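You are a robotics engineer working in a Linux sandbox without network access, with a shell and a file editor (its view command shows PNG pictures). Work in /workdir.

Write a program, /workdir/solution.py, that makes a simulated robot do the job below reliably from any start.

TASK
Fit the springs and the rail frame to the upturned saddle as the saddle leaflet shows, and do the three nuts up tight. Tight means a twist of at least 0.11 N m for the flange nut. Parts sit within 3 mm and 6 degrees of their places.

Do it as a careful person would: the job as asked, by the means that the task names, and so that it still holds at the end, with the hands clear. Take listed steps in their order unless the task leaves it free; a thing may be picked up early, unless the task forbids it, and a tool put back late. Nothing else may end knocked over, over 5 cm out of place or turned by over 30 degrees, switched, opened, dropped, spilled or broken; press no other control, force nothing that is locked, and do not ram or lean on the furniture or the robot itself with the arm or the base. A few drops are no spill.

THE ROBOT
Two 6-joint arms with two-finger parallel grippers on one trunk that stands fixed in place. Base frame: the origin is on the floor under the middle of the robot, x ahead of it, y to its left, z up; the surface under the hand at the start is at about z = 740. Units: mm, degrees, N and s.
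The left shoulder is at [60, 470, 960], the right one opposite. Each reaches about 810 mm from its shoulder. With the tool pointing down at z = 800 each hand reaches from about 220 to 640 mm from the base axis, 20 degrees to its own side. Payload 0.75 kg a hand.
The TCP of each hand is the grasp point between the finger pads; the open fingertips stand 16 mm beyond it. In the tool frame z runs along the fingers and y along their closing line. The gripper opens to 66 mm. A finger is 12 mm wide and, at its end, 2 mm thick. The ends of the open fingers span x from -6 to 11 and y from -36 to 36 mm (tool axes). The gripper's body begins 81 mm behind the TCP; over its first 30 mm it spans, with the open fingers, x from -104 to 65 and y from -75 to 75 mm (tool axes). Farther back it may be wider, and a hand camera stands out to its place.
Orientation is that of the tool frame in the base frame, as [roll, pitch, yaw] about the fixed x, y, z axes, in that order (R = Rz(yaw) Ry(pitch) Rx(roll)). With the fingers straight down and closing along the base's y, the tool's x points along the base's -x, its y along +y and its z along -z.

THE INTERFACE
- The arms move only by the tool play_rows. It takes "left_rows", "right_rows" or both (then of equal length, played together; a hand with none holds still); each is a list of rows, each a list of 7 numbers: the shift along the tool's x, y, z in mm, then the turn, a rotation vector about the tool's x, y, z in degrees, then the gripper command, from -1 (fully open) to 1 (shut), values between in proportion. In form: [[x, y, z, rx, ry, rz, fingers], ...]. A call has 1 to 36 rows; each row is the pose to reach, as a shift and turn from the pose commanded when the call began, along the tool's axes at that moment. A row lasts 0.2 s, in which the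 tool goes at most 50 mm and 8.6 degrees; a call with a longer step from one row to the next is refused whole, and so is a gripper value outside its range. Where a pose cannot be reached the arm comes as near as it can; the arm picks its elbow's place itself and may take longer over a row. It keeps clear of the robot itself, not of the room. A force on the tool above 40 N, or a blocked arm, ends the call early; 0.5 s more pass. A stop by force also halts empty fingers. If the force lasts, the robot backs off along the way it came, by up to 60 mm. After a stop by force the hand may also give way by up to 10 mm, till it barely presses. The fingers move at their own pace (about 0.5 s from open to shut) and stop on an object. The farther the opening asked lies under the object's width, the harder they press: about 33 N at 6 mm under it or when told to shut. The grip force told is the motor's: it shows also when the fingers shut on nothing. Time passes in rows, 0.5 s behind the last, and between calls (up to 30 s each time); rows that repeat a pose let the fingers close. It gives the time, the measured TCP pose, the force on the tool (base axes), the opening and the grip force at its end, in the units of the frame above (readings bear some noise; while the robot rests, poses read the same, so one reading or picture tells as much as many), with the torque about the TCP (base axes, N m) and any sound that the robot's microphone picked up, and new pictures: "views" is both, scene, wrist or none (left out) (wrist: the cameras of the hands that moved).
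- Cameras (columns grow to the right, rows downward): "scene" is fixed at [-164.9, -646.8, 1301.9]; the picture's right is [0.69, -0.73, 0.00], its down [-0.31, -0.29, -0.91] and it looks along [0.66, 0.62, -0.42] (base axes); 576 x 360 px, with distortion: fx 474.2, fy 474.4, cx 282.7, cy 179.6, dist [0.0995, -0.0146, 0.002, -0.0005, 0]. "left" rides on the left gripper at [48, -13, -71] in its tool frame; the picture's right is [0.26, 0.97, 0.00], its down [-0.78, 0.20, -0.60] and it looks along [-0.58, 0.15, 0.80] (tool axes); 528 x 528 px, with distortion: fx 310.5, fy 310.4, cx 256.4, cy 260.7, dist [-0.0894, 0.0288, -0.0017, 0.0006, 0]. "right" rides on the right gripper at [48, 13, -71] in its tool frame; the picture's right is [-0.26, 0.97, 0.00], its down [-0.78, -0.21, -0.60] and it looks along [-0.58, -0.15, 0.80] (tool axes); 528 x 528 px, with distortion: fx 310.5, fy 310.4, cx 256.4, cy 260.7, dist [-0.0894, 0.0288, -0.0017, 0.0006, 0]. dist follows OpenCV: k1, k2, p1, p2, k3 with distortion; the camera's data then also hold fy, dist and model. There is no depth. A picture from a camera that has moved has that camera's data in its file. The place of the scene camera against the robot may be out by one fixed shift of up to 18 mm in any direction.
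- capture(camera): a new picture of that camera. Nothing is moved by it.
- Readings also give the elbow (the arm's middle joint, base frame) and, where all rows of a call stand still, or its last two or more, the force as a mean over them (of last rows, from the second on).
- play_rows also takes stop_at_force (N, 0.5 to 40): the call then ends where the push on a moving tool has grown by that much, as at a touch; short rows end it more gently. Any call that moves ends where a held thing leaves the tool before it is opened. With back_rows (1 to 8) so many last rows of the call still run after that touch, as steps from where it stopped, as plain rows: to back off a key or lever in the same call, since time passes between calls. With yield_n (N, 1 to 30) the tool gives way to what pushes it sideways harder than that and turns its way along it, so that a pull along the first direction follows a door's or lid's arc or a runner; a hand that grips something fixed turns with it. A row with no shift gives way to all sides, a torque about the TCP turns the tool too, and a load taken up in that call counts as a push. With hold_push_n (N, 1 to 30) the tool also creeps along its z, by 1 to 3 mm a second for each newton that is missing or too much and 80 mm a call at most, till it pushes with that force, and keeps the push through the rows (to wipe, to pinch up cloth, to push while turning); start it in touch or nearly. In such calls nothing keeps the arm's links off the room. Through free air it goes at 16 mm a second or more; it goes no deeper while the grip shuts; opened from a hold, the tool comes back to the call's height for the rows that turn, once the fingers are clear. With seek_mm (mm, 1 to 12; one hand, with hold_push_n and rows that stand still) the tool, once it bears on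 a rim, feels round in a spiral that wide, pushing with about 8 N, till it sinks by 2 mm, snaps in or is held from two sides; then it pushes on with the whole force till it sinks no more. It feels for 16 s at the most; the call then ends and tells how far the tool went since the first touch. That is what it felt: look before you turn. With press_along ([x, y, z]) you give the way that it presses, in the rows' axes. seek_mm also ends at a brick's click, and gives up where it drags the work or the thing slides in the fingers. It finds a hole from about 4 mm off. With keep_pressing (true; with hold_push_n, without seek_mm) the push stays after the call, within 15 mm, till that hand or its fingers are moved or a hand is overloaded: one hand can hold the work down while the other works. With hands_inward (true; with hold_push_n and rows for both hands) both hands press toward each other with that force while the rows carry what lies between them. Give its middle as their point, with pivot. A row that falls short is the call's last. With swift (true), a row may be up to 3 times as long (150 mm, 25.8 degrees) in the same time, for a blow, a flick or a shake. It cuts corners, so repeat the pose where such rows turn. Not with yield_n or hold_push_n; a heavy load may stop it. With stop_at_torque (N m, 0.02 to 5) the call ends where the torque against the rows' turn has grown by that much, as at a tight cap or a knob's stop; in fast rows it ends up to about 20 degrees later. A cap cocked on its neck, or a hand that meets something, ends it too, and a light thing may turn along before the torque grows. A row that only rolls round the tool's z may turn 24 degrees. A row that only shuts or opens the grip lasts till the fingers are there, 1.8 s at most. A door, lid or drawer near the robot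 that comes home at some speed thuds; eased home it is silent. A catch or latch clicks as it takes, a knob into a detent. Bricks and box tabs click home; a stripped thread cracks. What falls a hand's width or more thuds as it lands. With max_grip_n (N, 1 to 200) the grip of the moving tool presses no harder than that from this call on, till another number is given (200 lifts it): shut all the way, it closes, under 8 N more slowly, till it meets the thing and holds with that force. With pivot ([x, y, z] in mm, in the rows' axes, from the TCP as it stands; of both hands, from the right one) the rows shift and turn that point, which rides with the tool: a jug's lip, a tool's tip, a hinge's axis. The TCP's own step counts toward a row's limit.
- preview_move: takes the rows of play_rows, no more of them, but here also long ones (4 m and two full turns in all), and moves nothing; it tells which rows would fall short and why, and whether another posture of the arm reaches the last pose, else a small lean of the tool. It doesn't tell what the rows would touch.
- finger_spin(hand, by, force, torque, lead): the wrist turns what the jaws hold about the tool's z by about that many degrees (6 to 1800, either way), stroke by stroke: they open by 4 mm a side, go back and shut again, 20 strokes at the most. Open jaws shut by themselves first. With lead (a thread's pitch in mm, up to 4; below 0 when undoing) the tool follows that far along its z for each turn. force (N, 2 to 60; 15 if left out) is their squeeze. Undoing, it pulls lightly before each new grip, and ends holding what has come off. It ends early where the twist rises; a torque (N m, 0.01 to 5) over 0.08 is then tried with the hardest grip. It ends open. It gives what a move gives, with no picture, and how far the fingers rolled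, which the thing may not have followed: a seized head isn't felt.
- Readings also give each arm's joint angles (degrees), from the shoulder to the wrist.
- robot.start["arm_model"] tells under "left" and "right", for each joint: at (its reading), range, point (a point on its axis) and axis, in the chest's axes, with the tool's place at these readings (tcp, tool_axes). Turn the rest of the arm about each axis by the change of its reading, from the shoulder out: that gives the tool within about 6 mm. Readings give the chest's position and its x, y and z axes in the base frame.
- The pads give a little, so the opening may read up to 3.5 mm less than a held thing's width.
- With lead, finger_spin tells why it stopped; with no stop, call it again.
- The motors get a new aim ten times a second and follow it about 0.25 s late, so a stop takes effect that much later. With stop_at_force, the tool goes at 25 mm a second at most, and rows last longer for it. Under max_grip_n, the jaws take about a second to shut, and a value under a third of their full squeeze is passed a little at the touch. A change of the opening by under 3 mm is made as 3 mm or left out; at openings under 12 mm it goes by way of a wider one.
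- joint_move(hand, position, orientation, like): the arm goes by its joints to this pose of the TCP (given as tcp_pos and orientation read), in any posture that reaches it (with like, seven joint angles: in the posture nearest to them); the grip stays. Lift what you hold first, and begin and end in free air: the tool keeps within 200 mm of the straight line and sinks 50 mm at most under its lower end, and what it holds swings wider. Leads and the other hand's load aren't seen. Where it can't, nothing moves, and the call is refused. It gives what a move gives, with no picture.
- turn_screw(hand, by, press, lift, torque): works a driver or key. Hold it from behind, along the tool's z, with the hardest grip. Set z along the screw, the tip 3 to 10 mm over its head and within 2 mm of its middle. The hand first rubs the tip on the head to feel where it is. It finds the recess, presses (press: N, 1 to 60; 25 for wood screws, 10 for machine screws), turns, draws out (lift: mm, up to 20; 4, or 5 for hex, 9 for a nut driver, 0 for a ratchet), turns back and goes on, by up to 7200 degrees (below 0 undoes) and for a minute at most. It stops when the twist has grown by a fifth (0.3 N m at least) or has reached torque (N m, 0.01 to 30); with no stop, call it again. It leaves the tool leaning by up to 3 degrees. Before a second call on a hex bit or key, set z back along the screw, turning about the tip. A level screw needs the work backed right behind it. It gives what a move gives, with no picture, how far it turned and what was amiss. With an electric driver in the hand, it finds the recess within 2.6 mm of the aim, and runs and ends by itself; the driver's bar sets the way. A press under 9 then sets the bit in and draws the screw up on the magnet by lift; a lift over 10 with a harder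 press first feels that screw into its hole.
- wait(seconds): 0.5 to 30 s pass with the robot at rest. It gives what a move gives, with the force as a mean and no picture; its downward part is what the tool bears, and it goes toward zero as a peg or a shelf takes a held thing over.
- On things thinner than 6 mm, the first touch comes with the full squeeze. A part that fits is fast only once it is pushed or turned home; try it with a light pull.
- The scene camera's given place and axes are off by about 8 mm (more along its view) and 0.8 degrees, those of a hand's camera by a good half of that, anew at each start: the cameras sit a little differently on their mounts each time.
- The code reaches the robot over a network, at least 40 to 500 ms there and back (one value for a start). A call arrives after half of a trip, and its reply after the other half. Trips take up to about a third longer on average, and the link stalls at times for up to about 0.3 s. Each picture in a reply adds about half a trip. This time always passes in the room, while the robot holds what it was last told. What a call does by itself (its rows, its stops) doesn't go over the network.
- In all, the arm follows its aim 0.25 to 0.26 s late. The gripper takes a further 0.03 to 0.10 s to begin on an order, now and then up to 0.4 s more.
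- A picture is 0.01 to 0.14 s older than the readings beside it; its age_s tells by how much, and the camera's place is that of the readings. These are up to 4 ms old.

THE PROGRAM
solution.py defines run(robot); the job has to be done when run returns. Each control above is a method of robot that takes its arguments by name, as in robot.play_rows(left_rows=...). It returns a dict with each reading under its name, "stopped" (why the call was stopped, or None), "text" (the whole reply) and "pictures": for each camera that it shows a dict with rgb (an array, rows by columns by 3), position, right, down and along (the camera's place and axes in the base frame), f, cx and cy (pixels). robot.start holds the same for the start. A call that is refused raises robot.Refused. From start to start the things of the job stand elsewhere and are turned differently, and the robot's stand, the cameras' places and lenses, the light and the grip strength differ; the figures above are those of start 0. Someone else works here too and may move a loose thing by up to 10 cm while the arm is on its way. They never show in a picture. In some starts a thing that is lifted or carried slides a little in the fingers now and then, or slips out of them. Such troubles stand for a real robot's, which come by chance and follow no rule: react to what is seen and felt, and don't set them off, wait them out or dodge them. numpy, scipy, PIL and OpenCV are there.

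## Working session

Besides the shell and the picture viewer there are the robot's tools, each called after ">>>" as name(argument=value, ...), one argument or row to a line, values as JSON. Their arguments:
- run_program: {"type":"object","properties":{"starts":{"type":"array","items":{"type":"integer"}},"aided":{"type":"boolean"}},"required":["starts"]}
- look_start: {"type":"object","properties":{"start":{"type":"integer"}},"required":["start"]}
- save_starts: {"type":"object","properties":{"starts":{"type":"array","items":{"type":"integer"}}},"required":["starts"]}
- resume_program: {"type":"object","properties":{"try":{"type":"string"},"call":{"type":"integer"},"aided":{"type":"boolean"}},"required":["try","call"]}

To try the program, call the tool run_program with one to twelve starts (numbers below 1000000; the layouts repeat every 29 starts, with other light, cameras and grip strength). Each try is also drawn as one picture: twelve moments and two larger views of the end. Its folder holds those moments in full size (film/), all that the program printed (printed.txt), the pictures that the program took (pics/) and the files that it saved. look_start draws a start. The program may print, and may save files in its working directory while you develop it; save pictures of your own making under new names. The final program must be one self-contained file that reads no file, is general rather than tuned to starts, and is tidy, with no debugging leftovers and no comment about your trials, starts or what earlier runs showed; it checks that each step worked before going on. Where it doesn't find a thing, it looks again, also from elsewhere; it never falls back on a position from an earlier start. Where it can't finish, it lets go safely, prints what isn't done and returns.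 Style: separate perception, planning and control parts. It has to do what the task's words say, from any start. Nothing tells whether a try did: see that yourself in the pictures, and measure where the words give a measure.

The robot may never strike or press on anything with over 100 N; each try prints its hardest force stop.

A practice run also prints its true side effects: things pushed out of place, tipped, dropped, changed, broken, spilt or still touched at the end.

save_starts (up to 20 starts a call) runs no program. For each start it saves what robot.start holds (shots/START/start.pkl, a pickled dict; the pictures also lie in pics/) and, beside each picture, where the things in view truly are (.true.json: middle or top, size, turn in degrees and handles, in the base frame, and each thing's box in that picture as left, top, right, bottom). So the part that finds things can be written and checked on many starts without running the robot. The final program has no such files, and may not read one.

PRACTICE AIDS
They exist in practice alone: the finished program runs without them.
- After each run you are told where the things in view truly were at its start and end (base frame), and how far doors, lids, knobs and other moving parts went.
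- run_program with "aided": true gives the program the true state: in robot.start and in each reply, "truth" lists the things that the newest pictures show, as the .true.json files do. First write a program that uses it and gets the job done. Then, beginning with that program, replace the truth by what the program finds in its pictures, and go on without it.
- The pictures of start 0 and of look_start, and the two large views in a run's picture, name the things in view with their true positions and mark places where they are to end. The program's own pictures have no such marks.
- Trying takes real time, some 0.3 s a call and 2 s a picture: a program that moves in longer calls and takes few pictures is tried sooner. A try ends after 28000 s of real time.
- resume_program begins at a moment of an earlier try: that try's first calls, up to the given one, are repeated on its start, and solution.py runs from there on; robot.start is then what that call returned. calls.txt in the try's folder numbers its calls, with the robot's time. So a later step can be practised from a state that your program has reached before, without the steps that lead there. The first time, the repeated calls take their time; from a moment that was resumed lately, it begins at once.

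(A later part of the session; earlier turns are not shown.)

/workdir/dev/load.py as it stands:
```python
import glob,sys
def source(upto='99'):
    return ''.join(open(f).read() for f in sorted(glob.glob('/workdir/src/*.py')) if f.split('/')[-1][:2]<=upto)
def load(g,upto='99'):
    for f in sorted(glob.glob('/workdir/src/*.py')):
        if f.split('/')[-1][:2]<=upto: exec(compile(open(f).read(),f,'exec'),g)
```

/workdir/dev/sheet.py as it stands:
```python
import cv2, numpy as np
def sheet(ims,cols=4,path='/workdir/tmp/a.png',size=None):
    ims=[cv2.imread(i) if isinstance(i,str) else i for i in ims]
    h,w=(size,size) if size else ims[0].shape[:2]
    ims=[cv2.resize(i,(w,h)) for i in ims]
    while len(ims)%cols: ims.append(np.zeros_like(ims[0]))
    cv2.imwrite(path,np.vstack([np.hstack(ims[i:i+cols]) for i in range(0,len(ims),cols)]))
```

View /workdir/runs/050_start291/film.png

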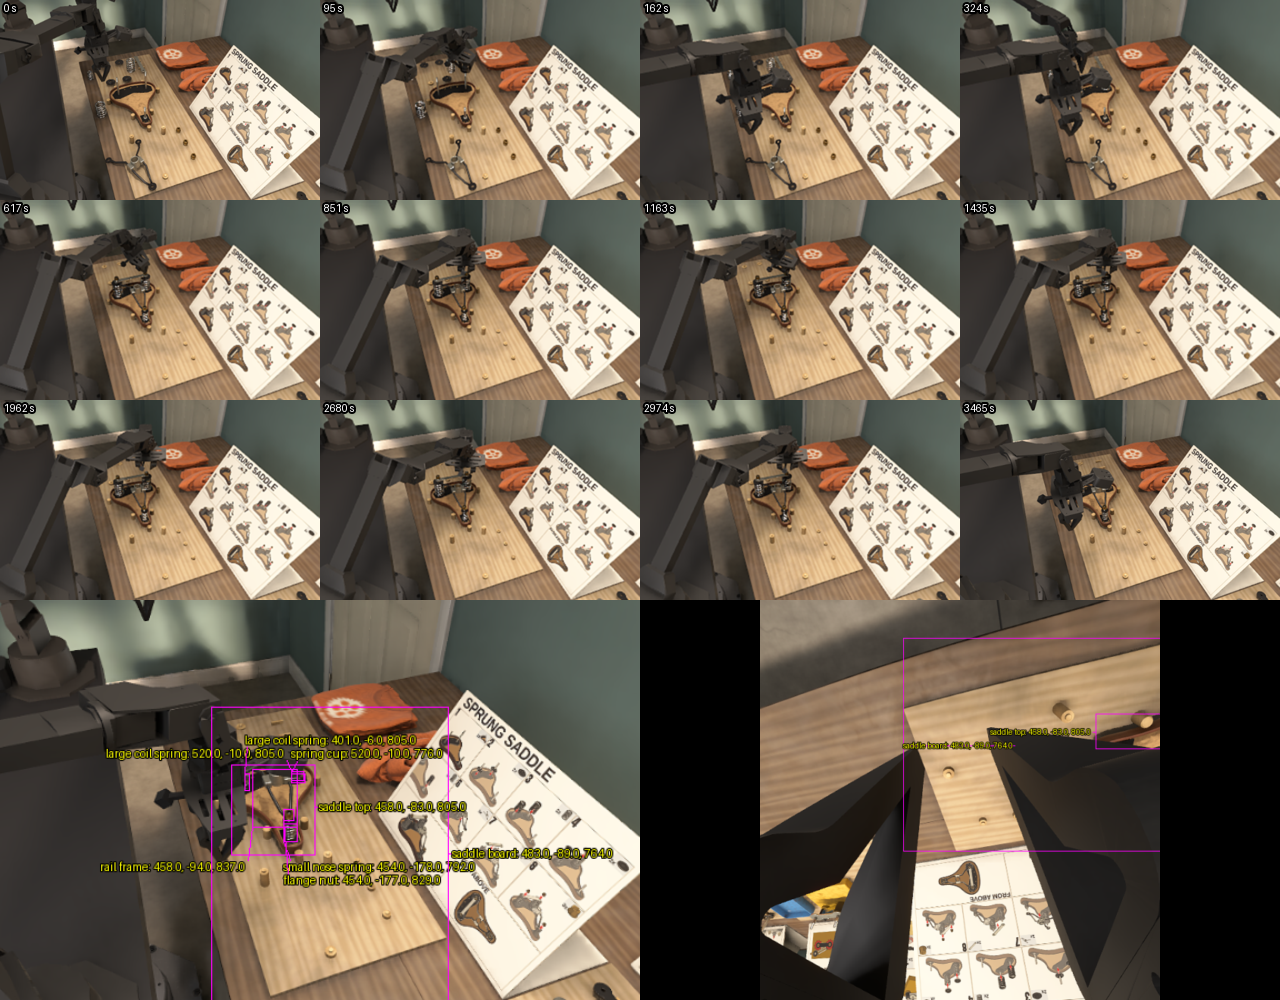

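View /workdir/runs/050_start296/film.png

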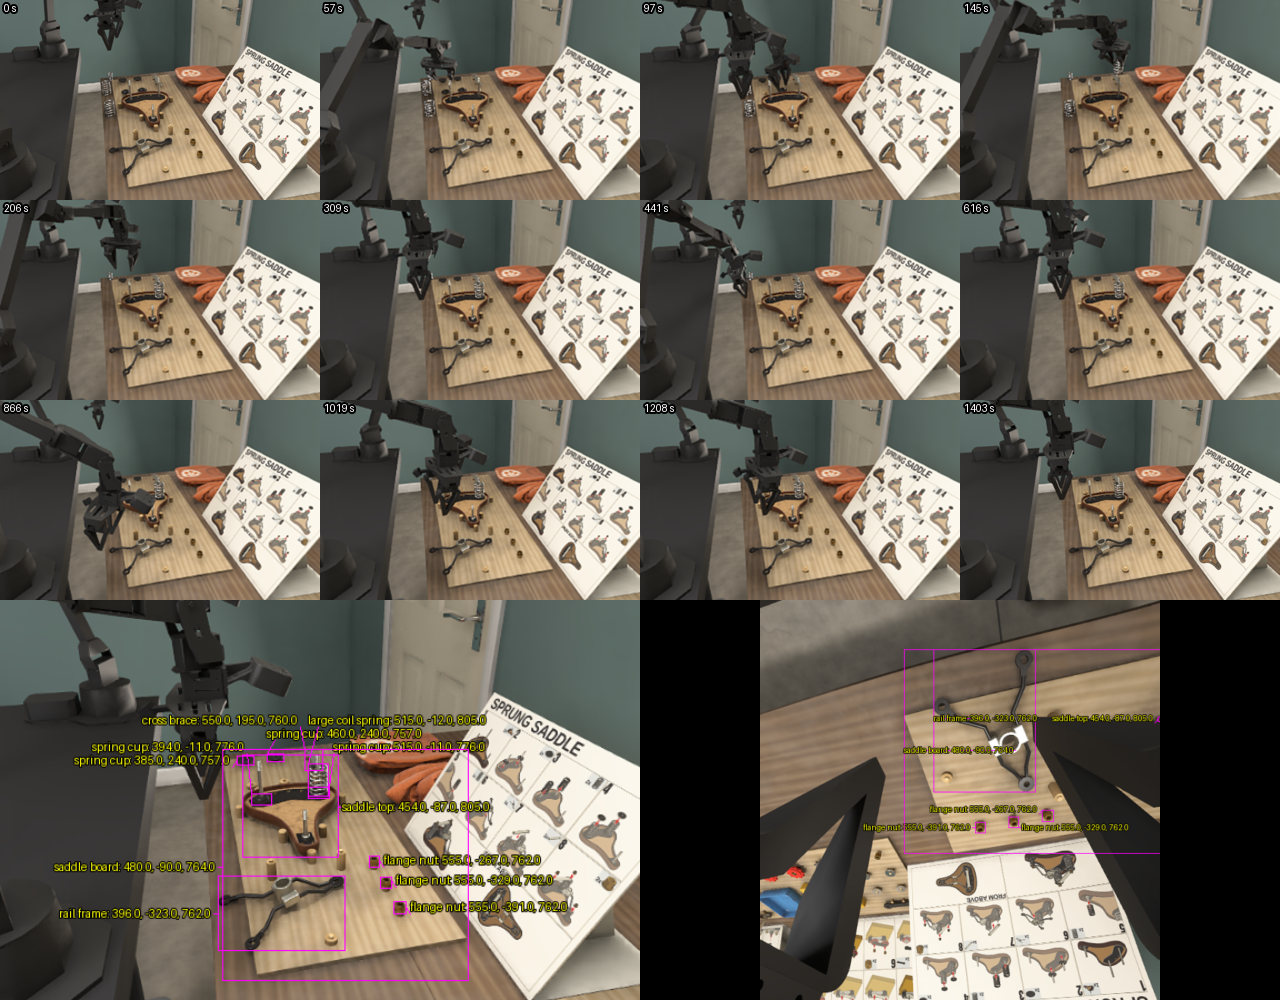

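```bash
cd /workdir && cat > dev/picsheet.py <<'EOF'
# picsheet.py RUN first last [cols] [size] [out] [crop]
import sys, glob, cv2, numpy as np
run, a, b = sys.argv[1], int(sys.argv[2]), int(sys.argv[3]); cols = int(sys.argv[4]) if len(sys.argv)>4 else 5; size=int(sys.argv[5]) if len(sys.argv)>5 else 300
ims=[]; num=lambda p:int(p.split('/')[-1].split('_')[0])
for p in sorted(glob.glob(f'/workdir/runs/{run}/pics/*.png'),key=num):
    n=p.split('/')[-1]
    if a<=num(p)<=b:
        im=cv2.imread(p)
        if len(sys.argv)>7: x,y,w=map(int,sys.argv[7].split(',')); im=im[y:y+w,x:x+w]
        im=cv2.resize(im,(size,size),interpolation=cv2.INTER_AREA); cv2.putText(im,n[:n.index('_')+2],(4,18),0,0.6,(0,255,255),2); ims.append(im)
while len(ims)%cols: ims.append(np.zeros_like(ims[0]))
cv2.imwrite(sys.argv[6] if len(sys.argv)>6 else '/workdir/tmp/a.png',np.vstack([np.hstack(ims[i:i+cols]) for i in range(0,len(ims),cols)]))
EOF
ls runs/050_start291/pics | grep png | sort -n | tr '\n' ' ' | sed 's/.png//g; s/_right/r/g; s/_left/l/g'; echo; sed -n 240,420p runs/050_start291/calls.txt | awk '{printf "%s:%s%s ", $1,$2,($4=="joint_move"?"J":"")}'; echo; ls runs/050_start296/pics | grep png | sort -n | tr '\n' ' ' | sed 's/.png//g; s/_right/r/g; s/_left/l/g'
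```

```text
000l 000r 000_scene 003l 004l 006l 007l 009l 013r 014r 016r 017r 019r 020l 022l 023l 027r 029r 033r 036r 037r 038r 040r 041r 042r 044r 048r 051l 052l 057l 060l 061l 063l 064l 065l 066l 070l 073r 074r 078r 080r 082r 083r 084r 085r 089r 090r 091r 093r 095l 097l 100l 103l 104l 105l 106l 110l 111l 112l 113l 115l 116l 119l 122l 123l 124l 128l 129l 130l 133l 136l 137l 138l 141l 144r 145r 151r 153r 154r 155r 157r 160r 161r 162r 163r 165r 166r 169r 171r 172r 174r 175r 178r 180l 181l 186l 188l 189l 190l 191l 195l 197r 198r 202r 205r 206r 207r 208r 211r 212r 213r 216r 219r 220r 221r 222r 223r 224r 227r 228r 230r 234r 236r 237r 238r 241r 244r 256r 265r 271r 278r 286r 293r 301r 311r 319r 323r 326r 328r 330r 332r 335r 342r 356r 364r 371r 375r 377r 379r 381r 388r 394r 397r 399r 405r 414r 421r 427r 430r 434r 439r 441r 443r 450r 457r 466r 475r 478r 481r 487r 495r 498r 500r 507r 519r 522r 525r 527r 533r 542r 549r 559r 562r 565r 567r 569r 572r 574r 576r 579r 582r 584r 587r 589r 591r 593r 595r 598r 600r 602r 604r 606r 608r 615r 627r 630r 632r 634r 636r 642r 652r 656r 658r 661r 663r 665r 667r 673r 680r 689r 699r 706r 712r 715r 717r 720r 722r 729r 737r 745r 752r 755r 757r 759r 766r 773r 781r 788r 792r 798r 806r 813r 819r 826r 834r 841r 847r 850r 852r 859r 867r 874r 881r 890r 898r 902r 904r 910r 921r 924r 931r 942r 949r 956r 960r 966r 973r 980r 986r 991r 993r 998r 1004r 1013r 1020r 1029r 1037r 1045r 1052r 1058r 1062r 1064r 1066r 1072r 1079r 1086r 1093r 1097r 1099r 1101r 1103r 1105r 1107r 1110r 1113r 1115r 1121r 1129r 1137r 1146r 1149r 1151r 1158r 1166r 1173r 1181r 1184r 1190r 1198r 1205r 1211r 1218r 1224r 1231r 1237r 1240r 1242r 1246r 1252r 1259r 1262r 1264r 1267r 1273r 1281r 1284r 1286r 1294r 1302r 1305r 1307r 1314r 1322r 1325r 1327r 1329r 1331r 1337r 1345r 1352r 1358r 1366r 1374r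 1381r 1387r 1393r 1399r 1406r 1409r 1411r 1417r 1425r 1428r 1430r 1437r 1446r 1453r 1462r 1469r 1477r 1484r 1492r 1495r 1498r 1504r 1512r 1519r 1527r 1534r 1540r 1547r 1553r 
240:685.8 241:688.6 242:692.1 243:695.0 244:699.1 245:702.8 246:706.0 247:709.7 248:713.2 249:716.9 250:720.1 251:723.9 252:725.7 253:729.8 254:733.5 255:737.7 256:740.6 257:742.3 258:744.0 259:747.6 260:751.0 261:754.2 262:757.1 263:760.5 264:764.4 265:766.2 266:769.9 267:773.2 268:777.2 269:780.5 270:784.2 271:787.1 272:790.6 273:794.3 274:799.1 275:802.0 276:807.3 277:810.8 278:815.6 279:819.4 280:823.7 281:827.0 282:833.8 283:837.1 284:839.3 285:845.2 286:848.7 287:850.8 288:852.7 289:854.7 290:855.6J 291:857.1 292:859.0 293:861.2 294:862.9 295:863.9 296:865.0 297:866.1 298:867.1 299:868.2 300:869.3 301:870.3 302:871.4 303:873.3 304:875.4 305:877.0 306:879.0 307:881.5 308:883.1 309:884.7 310:886.6 311:888.6 312:889.5J 313:891.2 314:893.0 315:895.5 316:896.6 317:898.1 318:900.2 319:901.6 320:903.7 321:906.1 322:908.0 323:911.9 324:915.6 325:920.6 326:924.3 327:929.2 328:932.0 329:937.3 330:940.6 331:942.8 332:944.2 333:946.3 334:947.2J 335:948.8 336:950.9 337:953.3 338:954.4 339:956.3 340:958.4 341:959.9 342:962.0 343:964.5 344:969.2 345:972.0 346:976.9 347:980.4 348:983.1 349:984.2 350:986.3 351:987.2J 352:988.9 353:990.7 354:993.2 355:994.8 356:995.9 357:997.0 358:998.1 359:1000.1 360:1001.6 361:1003.7 362:1006.2 363:1007.8 364:1009.8 365:1011.9 366:1012.7J 367:1014.2 368:1016.2 369:1018.4 370:1019.5 371:1020.6 372:1022.6 373:1024.1 374:1026.2 375:1028.6 376:1032.7 377:1036.2 378:1038.1 379:1039.8 380:1044.0 381:1047.7 382:1049.6 383:1051.2 384:1055.5 385:1059.2 386:1063.7 387:1067.4 388:1071.9 389:1075.2 390:1077.1 391:1079.9 392:1080.9 393:1083.0 394:1083.9J 395:1085.3 396:1087.2 397:1089.6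 398:1091.5 399:1092.6 400:1094.5 401:1096.6 402:1098.0 403:1100.1 404:1102.5 405:1104.4 406:1106.0 407:1107.9 408:1110.0 409:1110.9J 410:1112.4 411:1114.3 412:1116.8 413:1117.8 414:1118.9 415:1120.0 416:1121.0 417:1122.9 418:1125.0 419:1126.5 420:1128.5 
000l 000r 000_scene 003l 004l 006l 007l 009l 013r 014r 016r 017r 019r 020r 022r 026r 029r 030r 031r 033r 037r 040l 041l 045l 048l 049l 051l 055l 058r 059r 063r 066r 067r 068r 069r 070r 072r 073r 077r 078r 079r 081r 082r 083r 088r 094r 095r 097r 099l 101l 102l 103l 106r 107r 108r 109r 110r 112r 113r 114r 116r 117r 118r 119r 121r 123l 125l 126l 127l 129l 130l 131l 132l 133l 134l 135l 137l 139r 140r 141r 143r 144r 145r 146r 147r 148r 151r 152r 153r 155l 156l 158l 159l 161r 162r 163r 164r 165r 167r 168r 169r 171r 172r 174l 175l 176l 178l 179l 180l 181l 182l 183l 184l 186l 187l 189r 190r 191r 192r 194r 195r 197l 198l 205l 206l 207l 208l 209l 210l 211l 214r 215r 216r 217r 218l 219l 220l 221l 223l 224l 225l 226l 227l 228l 229l 230l 232r 233r 235r 236r 237r 238r 239r 240r 241r 242r 243r 244r 247r 248r 249r 251l 252l 253l 254l 256r 257r 259r 260r 261l 262l 263l 264l 265l 267l 268l 269l 270l 271l 272l 273l 274l 275l 276l 278r 280r 281r 282r 283r 284r 285r 286r 287r 289l 290l 291l 294l 295l 296l 297l 298l 299l 300l 302r 303r 304r 305r 306l 307l 309l 310l 311l 312l 313l 314l 315l 316l 317l 318l 320l 321l 322l 324r 325r 326r 327r 328r 329r 330r 331r 332r 334r 335r 337r 339l 340l 341l 342l 344r 345r 346r 347r 348l 349l 350l 351l 353l 354l 355l 356l 357l 358l 359l 360l 361l 362l 363l 364l 365l 366l 369r 370r 371r 372r 373r 374r 375r 376r 377r 379l 380l 381l 383l 384l 385l 387l 388l 389l 390l 392r 393r 394r 395r 396l 397l 398l 399l 400l 401l 403l 404l 405l 406l 407l 408l 410r 411r 412r 413r 414r 415r 416r 417r 418r 
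```

```bash
cd /workdir && python3 dev/picsheet.py 050_start291 236 445 6 260 tmp/a.png 110,60,300; python3 dev/picsheet.py 050_start296 77 121 6 260 tmp/b.png
```

```text
(no output)
```

View /workdir/tmp/a.png

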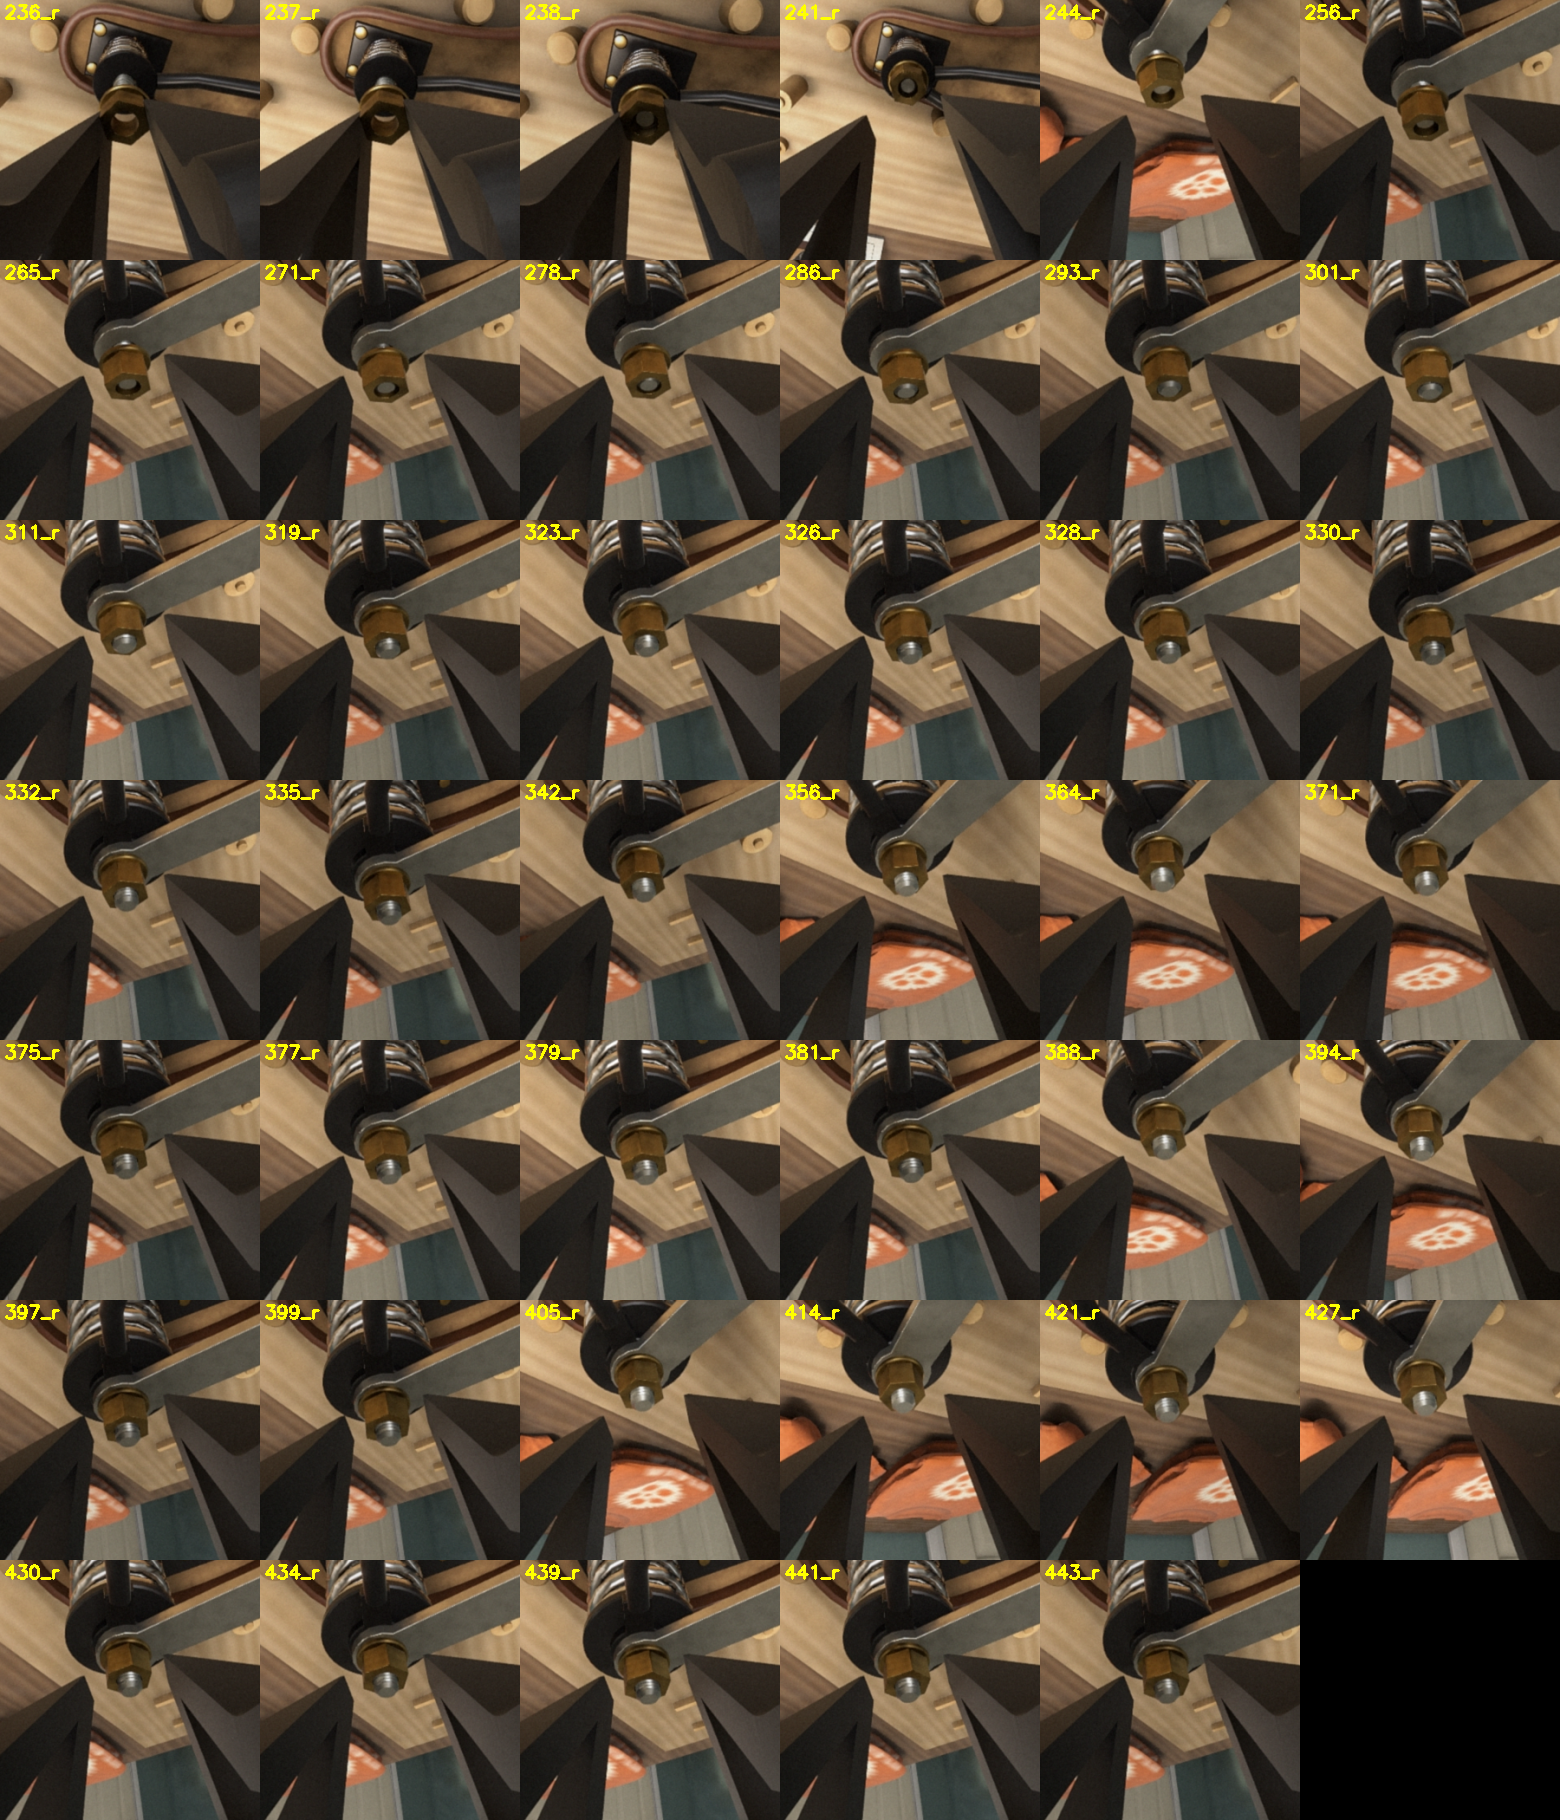

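View /workdir/tmp/b.png

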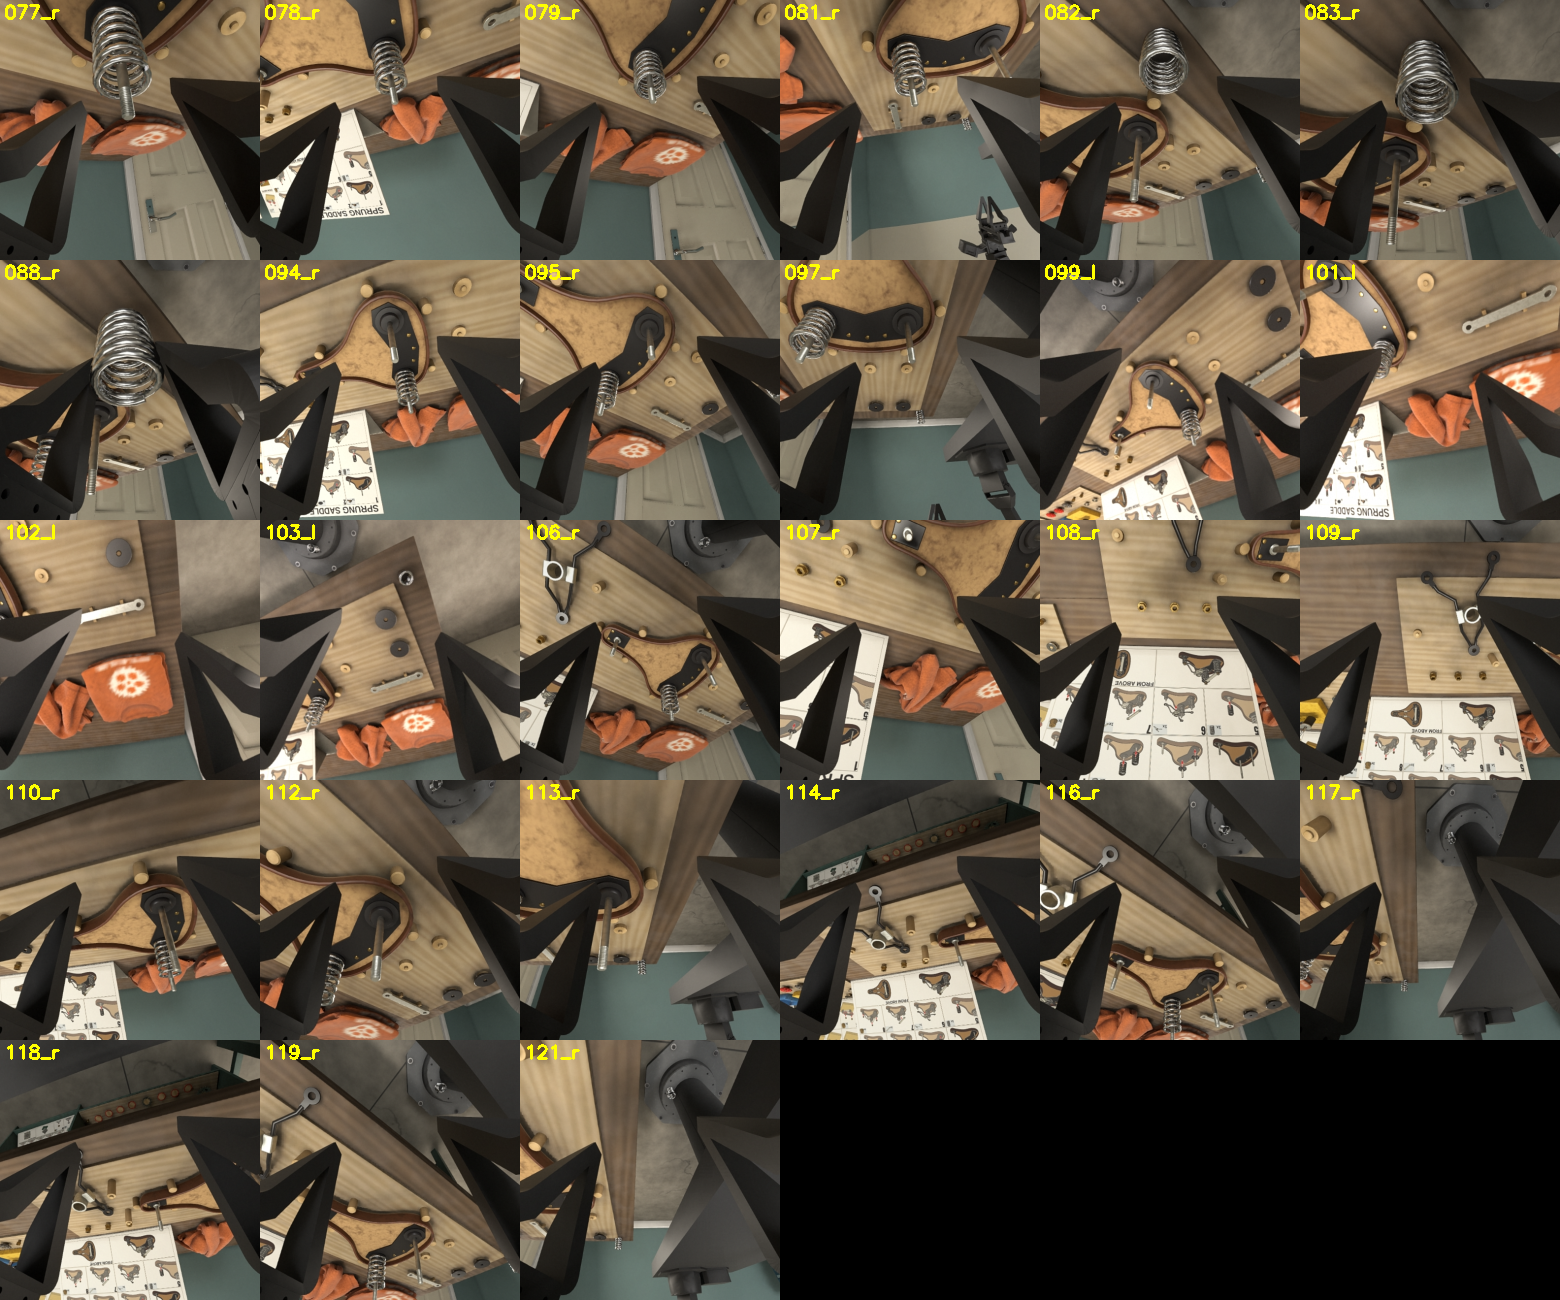

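```bash
cd /workdir && cat dev/nuttest.py dev/dev_solution.py dev/t_tight.py; sed -n 1,200p dev/hooks.py
```

```text
# resumes a try whose parts are all on, the nuts still slack
import sys; sys.path.insert(0,'/workdir/dev')
import load, hooks; load.load(globals())
open('source.py','w').write(load.source())
def run(robot):
    hooks.install(globals()); R=hooks.Counted(robot); job=Job(R)
    for step in list(job.steps):
        part=Part(step.kind,job.scene.saddle.pose@step.place); job.accept(step,part)
    job.scene.saddle_doubt=np.diag([2.,2.,1.2])**2
    for arm in job.arms:
        arm.jump(raised(arm.tool,60)); arm.set_opening(66)
    for arm in job.arms:
        job.make_room(arm); job.orient(arm); job.view(arm,[(x,y,10) for x,y in job.SIGHTS[arm.side][:2]],300,0)
    keep=[int(k) for k in open('/workdir/tmp/nuts.txt').read().split()]
    job.slack_nuts=[job.slack_nuts[k] for k in keep]; job.PATIENCE=1
    job.run(); hooks._print('undone',job.undone())
import sys; sys.path.insert(0,'/workdir/dev')
import load, hooks; load.load(globals())
open('source.py','w').write(load.source())
run_job=run
def run(robot): hooks.main(globals(),robot)
from off import *
import re
for d in sorted(glob.glob(f'/workdir/runs/{sys.argv[1]}_start*')):
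    tr=open(d+'/trace.txt').read()
    for b in tr.split('TIGHTEN')[1:]:
        ok=b.split('TIGHT ')[1][:4]; b=b.split('TIGHT ')[0]
        rows=re.findall(r'turn_on c(\d+).* tw (-?[\d.]+) op ([\d.]+) yaw (-?[\d.]+)',b)
        if not rows: print(d[-3:],ok,'no turn'); continue
        tw=np.array([float(r[1]) for r in rows]); op=np.array([float(r[2]) for r in rows])
        if ok!='True' or tw[-2:].mean()<0.245 or len(sys.argv)>2: print(d[-3:],ok,'c'+rows[0][0],'tw',' '.join(r[1][1:] for r in rows),'| op',' '.join(r[2] for r in rows),'| yaw',' '.join(str(int(float(r[3])-float(rows[0][3]))) for r in rows))
# dev-only logging
import pickle, os, time, sys, cv2, numpy as np
np.set_printoptions(precision=2,suppress=True,linewidth=220)
T0=time.time(); _out=None; _log=None; CALLS=[0]; LAST={}
_print=print
def print(*a):
    global _out
    if _out is None: _out=open('trace.txt','w',buffering=1)
    _print(*a,file=_out)
def log(**e):
    global _log
    if _log is None: _log=open('log.pkl','wb')
    pickle.dump(dict(e,call=CALLS[0]),_log); _log.flush()
def f(v,n=1): return '['+' '.join(f'{x:.{n}f}' for x in np.ravel(v))+']'
def _names(g):
    N={id(v):k for k,v in g.items() if isinstance(v,type) or type(v).__name__ in ('Kind','Hand')}
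    for k,v in g.items():
        if type(v).__name__=='Kind': N[id(v.solids)]='solids:'+k
    for k,v in g['HANDS'].items(): N[id(v)]='hand:'+k
    return N
def checkpoint(g,robot,job):
    N=_names(g); N[id(robot)]='robot'
    class P(pickle.Pickler):
        def persistent_id(s,o):
            if type(o).__name__ in ('Picture','Handling') or (isinstance(o,dict) and 'pictures' in o): return 'none'
            return N.get(id(o)) if not (isinstance(o,type) and o.__module__ in ('builtins','numpy')) else None
    P(open(f'ck_{CALLS[0]}.pkl','wb')).dump(job)
def restore(g,robot,path):
    class U(pickle.Unpickler):
        def persistent_load(s,k): return robot if k=='robot' else None if k=='none' else g[k[7:]].solids if k.startswith('solids:') else g['HANDS'][k[5:]] if k.startswith('hand:') else g[k]
    return U(open(path,'rb')).load()
class Counted:
    def __init__(s,r): s.r=r; s.start=r.start; s.Refused=r.Refused
    def __getattr__(s,k):
        fn=getattr(s.r,k)
        def call(**a):
            CALLS[0]+=1; r=fn(**a); LAST['t']=r.get('time',0)
            if r.get('truth'): LAST['truth']=r['truth']
            head=r['text'].split('time:')[0].strip().replace('\n',' ')
            extra=[l for l in r['text'].split('\n') if 'sound' in l.lower() or 'heard' in l.lower()]
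            if r['stopped'] or extra or 'hold_push_n' in a or 'reach' in head: print(f'   c{CALLS[0]} TEXT',{k:v for k,v in a.items() if 'rows' not in k},r['stopped'],'|',head[:400],extra)
            log(kind='call',control=k,args=a,reply={k:v for k,v in r.items() if k!='pictures'})
            return r
        return call
def wrap(cls,name,before=None,after=None):
    fn=getattr(cls,name)
    def w(s,*a,**k):
        if before: before(s,*a,**k)
        r=fn(s,*a,**k)
        if after: after(s,r,*a,**k)
        return r
    setattr(cls,name,w)
def install(g):
    Arm,Job,H,T=g['Arm'],g['Job'],g['Handling'],g['Tightening']; st={}; tb,inv=g['twist_between'],g['inverse']
    def head(): return f"c{CALLS[0]} t{LAST.get('t',0):.0f} rt{time.time()-T0:.0f}"
    def followed(s,ok,path,**o):
        r=s.reply; k=s.side; e=tb(s.tool_for(path[-1]),s.tool)
        print(f"  {k[0]} {head()} tip {f(s.tip)} err {f(e)} q {f(s.joints,0)} F {f(r[k+'_force'],0)} tw {s.twist:.2f} op {s.opening}"+('' if ok else ' STOPPED'))
    wrap(Arm,'follow',after=followed)
    wrap(Arm,'turn_on',after=lambda s,r,c: print(f"  turn_on {head()} tw {s.twist:.2f} op {s.opening} yaw {g['bearing'](-s.tool[:3,0]):.1f} F {f(s.reply[s.side+'_force'],0)}"))
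    wrap(Arm,'set_opening',after=lambda s,r,o: print(f"  set_opening {o} {head()} -> {s.opening} gf {s.reply[s.side+'_grasp_force']}"))
    wrap(Arm,'jump',after=lambda s,r,o: print(f"  jump {s.side[0]} {head()} tip {f(s.tip)} err {f(tb(o,s.tool))}"))
    wrap(g['Scene'],'locate_camera',after=lambda s,r,*a,**k: st.update(fit=r))
    def seen(s,q):
        ft=st['fit']; q.n=CALLS[0]; d=tb(ft.starts[0]@inv(s.mount),ft.pose@inv(s.mount))
        print(f"  see#{q.n} {s.side} share {ft.share:.2f} n {ft.count} d {f(d)} |u| {np.linalg.norm(ft.steps):.1f} sd {f(np.sqrt(np.diag(ft.covariance))[:3],2)} saddle {f(tb(g['SADDLE_ON_BOARD'],s.scene.saddle.pose)[[0,1,5]])}")
        log(kind='see',side=s.side,pose=q.pose,start=ft.starts[0],spread=ft.spread,share=ft.share,mount=s.mount,opening=s.opening,joints=s.joints,wood=q.wood,
            hold=s.hold,held=s.held.kind.name if s.held else None,saddle=s.scene.saddle.pose,parts=[(p.kind.name,p.pose,p in s.scene.fitted) for p in s.scene.loose+s.scene.fitted])
    wrap(Arm,'see',after=seen)
    fb=g['fit_body']
    def fit_body(body,pictures,others,spread):
        ft=fb(body,pictures,others,spread); chain=[sys._getframe(k).f_code.co_name for k in (1,2,3,4)]
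        if 'discover' not in chain and '_make_out' not in chain+[sys._getframe(5).f_code.co_name]:
            name=[v.name for k,v in g.items() if type(v).__name__=='Kind' and v.solids is body.solids]
            print(f"    fit({chain[1]}) #{getattr(pictures[0],'n','?')} share {ft.share:.2f} n {ft.count} d {f(tb(body.pose,ft.pose))} at {f(ft.pose[:3,3])} tilt {f(ft.pose[:2,2]*57.3)}")
            log(kind='fit',n=getattr(pictures[0],'n',None),pose=ft.pose,start=body.pose,name=name,share=ft.share,by=chain[1])
        return ft
    g['fit_body']=fit_body
    wrap(g['Scene'],'find_on_saddle',after=lambda s,r,p,q: print('  ON SADDLE',p.kind.name,None if r is None else f(tb(p.pose,r))))
    def sighted(s,r,kind,pictures,seen,wanted,fallen):
        print('  SIGHTED',kind.name,'near' if fallen else 'far',wanted,' '.join(f"{p.kind.name[0]}{f(p.middle,0)}t{g['angle_between'](p.pose[:3,2],g['Z_AXIS']):.0f}:{sh:.2f}" for p,sh in r[:wanted+3]))
    wrap(g['Scene'],'_sight_parts',after=sighted)
    def found(s,r,parts,wanted):
        for p in parts:
            if p in s.loose: print('  FOUND',p.kind.name,f(p.pose[:3,3]),f(g['rotvec_of'](p.pose),0))
    wrap(g['Scene'],'_add_loose',after=found)
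    def step(name):
        def before(s,*a):
            print(f'STEP {name}',s.steps[0].name if s.steps else len(s.slack_nuts),head()); checkpoint(g,s.arms[0].robot,s)
        return before
    wrap(Job,'fit_next',before=step('fit')); wrap(Job,'tighten_next',before=step('tighten'))
    for n in ('survey','inspect','recover','stand_clear'): wrap(Job,n,before=lambda s,*a,n=n: print('JOB',n,head()))
    def planned(s,r,m):
        w=m.source.arms.index(m.arm); A,B=m.source.where@m.grip,m.goal@m.grip; ab=g['angle_between']; Z=g['Z_AXIS']
        print(f"PLAN {s.kind.name} {m.arm.side} cost {m.source.taking[w,m.family]:.1f}+{m.target.leaving[w,m.family]:.1f} pitch {ab(A[:3,2],-Z):.0f}->{ab(B[:3,2],-Z):.0f} yaw {g['bearing'](-A[:3,0]):.0f}->{g['bearing'](-B[:3,0]):.0f} from {f(m.source.where[:3,3])} to {f(m.goal[:3,3])}")
    wrap(H,'__init__',after=planned)
    def held(s,r,*a):
        if s.place is not None: print(f"    IN HAND {r} hold {f(tb(inv(s.move.grip),s.arm.hold))} miss {f(tb(s.arm.tool@s.arm.hold,s._goal(0)))}")
        else: print(f"    IN HAND hold {f(tb(inv(s.move.grip),s.arm.hold))}")
    wrap(H,'_find_in_hand',after=held)
    for n in ("_align","_thread","_dip","_lower","_let_go","tip_out"): wrap(H,n,before=lambda s,*a,n=n: print(" ",n,[round(float(x),1) for x in a[:2]]))
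    wrap(T,'__init__',after=lambda s,r,k,n: print(f'STROKES {k.arm.side} pitch {k.pitch} {k.first:.0f}..{k.last:.0f} cost {k.cost:.1f} nut {f(n.place[:3,3])}'))
    wrap(T,'_stroke',after=lambda s,r,*a: print(f'  STROKE whole {r} yaw {s.yaw:.0f} height {s._height:.2f} aside {f(s.aside[:2])}'))
    wrap(T,'_tighten',before=lambda s: print('  TIGHTEN'),after=lambda s,r: print('  TIGHT',r))
    def say(*a): print('SAY',head(),*a); _print(f'c{CALLS[0]}',*a)
    g['print']=say
def main(g,robot):
    install(g); R=Counted(robot)
    try:
        if robot.start.get('time',0)>0:
            path=open('/workdir/tmp/resume.txt').read().strip(); CALLS[0]=int(path.split('ck_')[1].split('.')[0])
            job=restore(g,R,path)
            for A in job.arms: A.reply=robot.start; A.finger_views=[None]*6
            if os.path.exists('/workdir/tmp/resume.py'): exec(open('/workdir/tmp/resume.py').read(),g,dict(job=job))
            job.run(); _print('undone',job.undone())
        else: g['run_job'](R)
    finally: _print('real time %.0f'%(time.time()-T0))
```

```bash
cd /workdir && sed 's/^run_job=run/Job.PATIENCE=2; run_job=run/' dev/dev_solution.py > solution.py && cat solution.py
```

```text
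import sys; sys.path.insert(0,'/workdir/dev')
import load, hooks; load.load(globals())
open('source.py','w').write(load.source())
Job.PATIENCE=2; run_job=run
def run(robot): hooks.main(globals(),robot)
```

>>> run_program(
  starts=[291],
)

```text
start 291: the program ran to its end; ended at 1378 s after 495 calls; force stops 0; side effects: none; picture: runs/051_start291/film.png
truly, at the start (base frame, mm): spring cup middle [385.0, 100.0, 761.0], turned -90.0 degrees; spring cup middle [385.0, 240.0, 757.0], turned -90.0 degrees; large coil spring middle [307.0, -73.0, 770.0], turned -26.0 degrees; spring cup middle [460.0, 100.0, 761.0], turned -90.0 degrees; spring cup middle [460.0, 240.0, 757.0], turned -90.0 degrees; large coil spring middle [499.0, 168.0, 779.0], turned 99.0 degrees; small nose spring middle [308.0, 179.0, 760.0], turned 61.0 degrees; rail frame middle [365.0, -362.0, 763.0], turned -75.0 degrees; cross brace middle [550.0, 195.0, 760.0], turned -90.0 degrees; flange nut middle [555.0, -267.0, 762.0], turned -90.0 degrees; flange nut middle [555.0, -329.0, 762.0], turned -90.0 degrees; flange nut middle [555.0, -391.0, 762.0], turned -90.0 degrees; saddle top middle [455.0, -85.0, 805.0], turned -90.0 degrees; saddle board middle [480.0, -90.0, 764.0], turned -90.0 degrees
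truly, at the end (base frame, mm): spring cup middle [513.0, -10.0, 776.0], turned -114.0 degrees; spring cup middle [393.0, -9.0, 833.0], turned -60.0 degrees; large coil spring middle [513.0, -10.0, 805.0], turned -44.0 degrees; spring cup middle [513.0, -9.0, 833.0], turned -45.0 degrees; large coil spring middle [394.0, -9.0, 805.0], turned 69.0 degrees; small nose spring middle [452.0, -179.0, 792.0], turned -13.0 degrees; rail frame middle [453.0, -94.0, 837.0], turned -90.0 degrees; cross brace middle [453.0, -8.0, 843.0], turned 0.0 degrees; flange nut middle [453.0, -179.0, 821.0], turned -94.0 degrees; saddle board middle [480.0, -90.0, 764.0], turned -90.0 degrees; saddle top middle [453.0, -84.0, 805.0], turned -90.0 degrees
c388 The flange nut on the far stud is tight: the twist reads 0.15 N m.
c453 The flange nut on the near stud is tight: the twist reads 0.27 N m.
c493 The flange nut on the nose stud is tight: the twist reads 0.25 N m.
c495 The saddle is assembled and its three nuts are tight.
real time 2770
```

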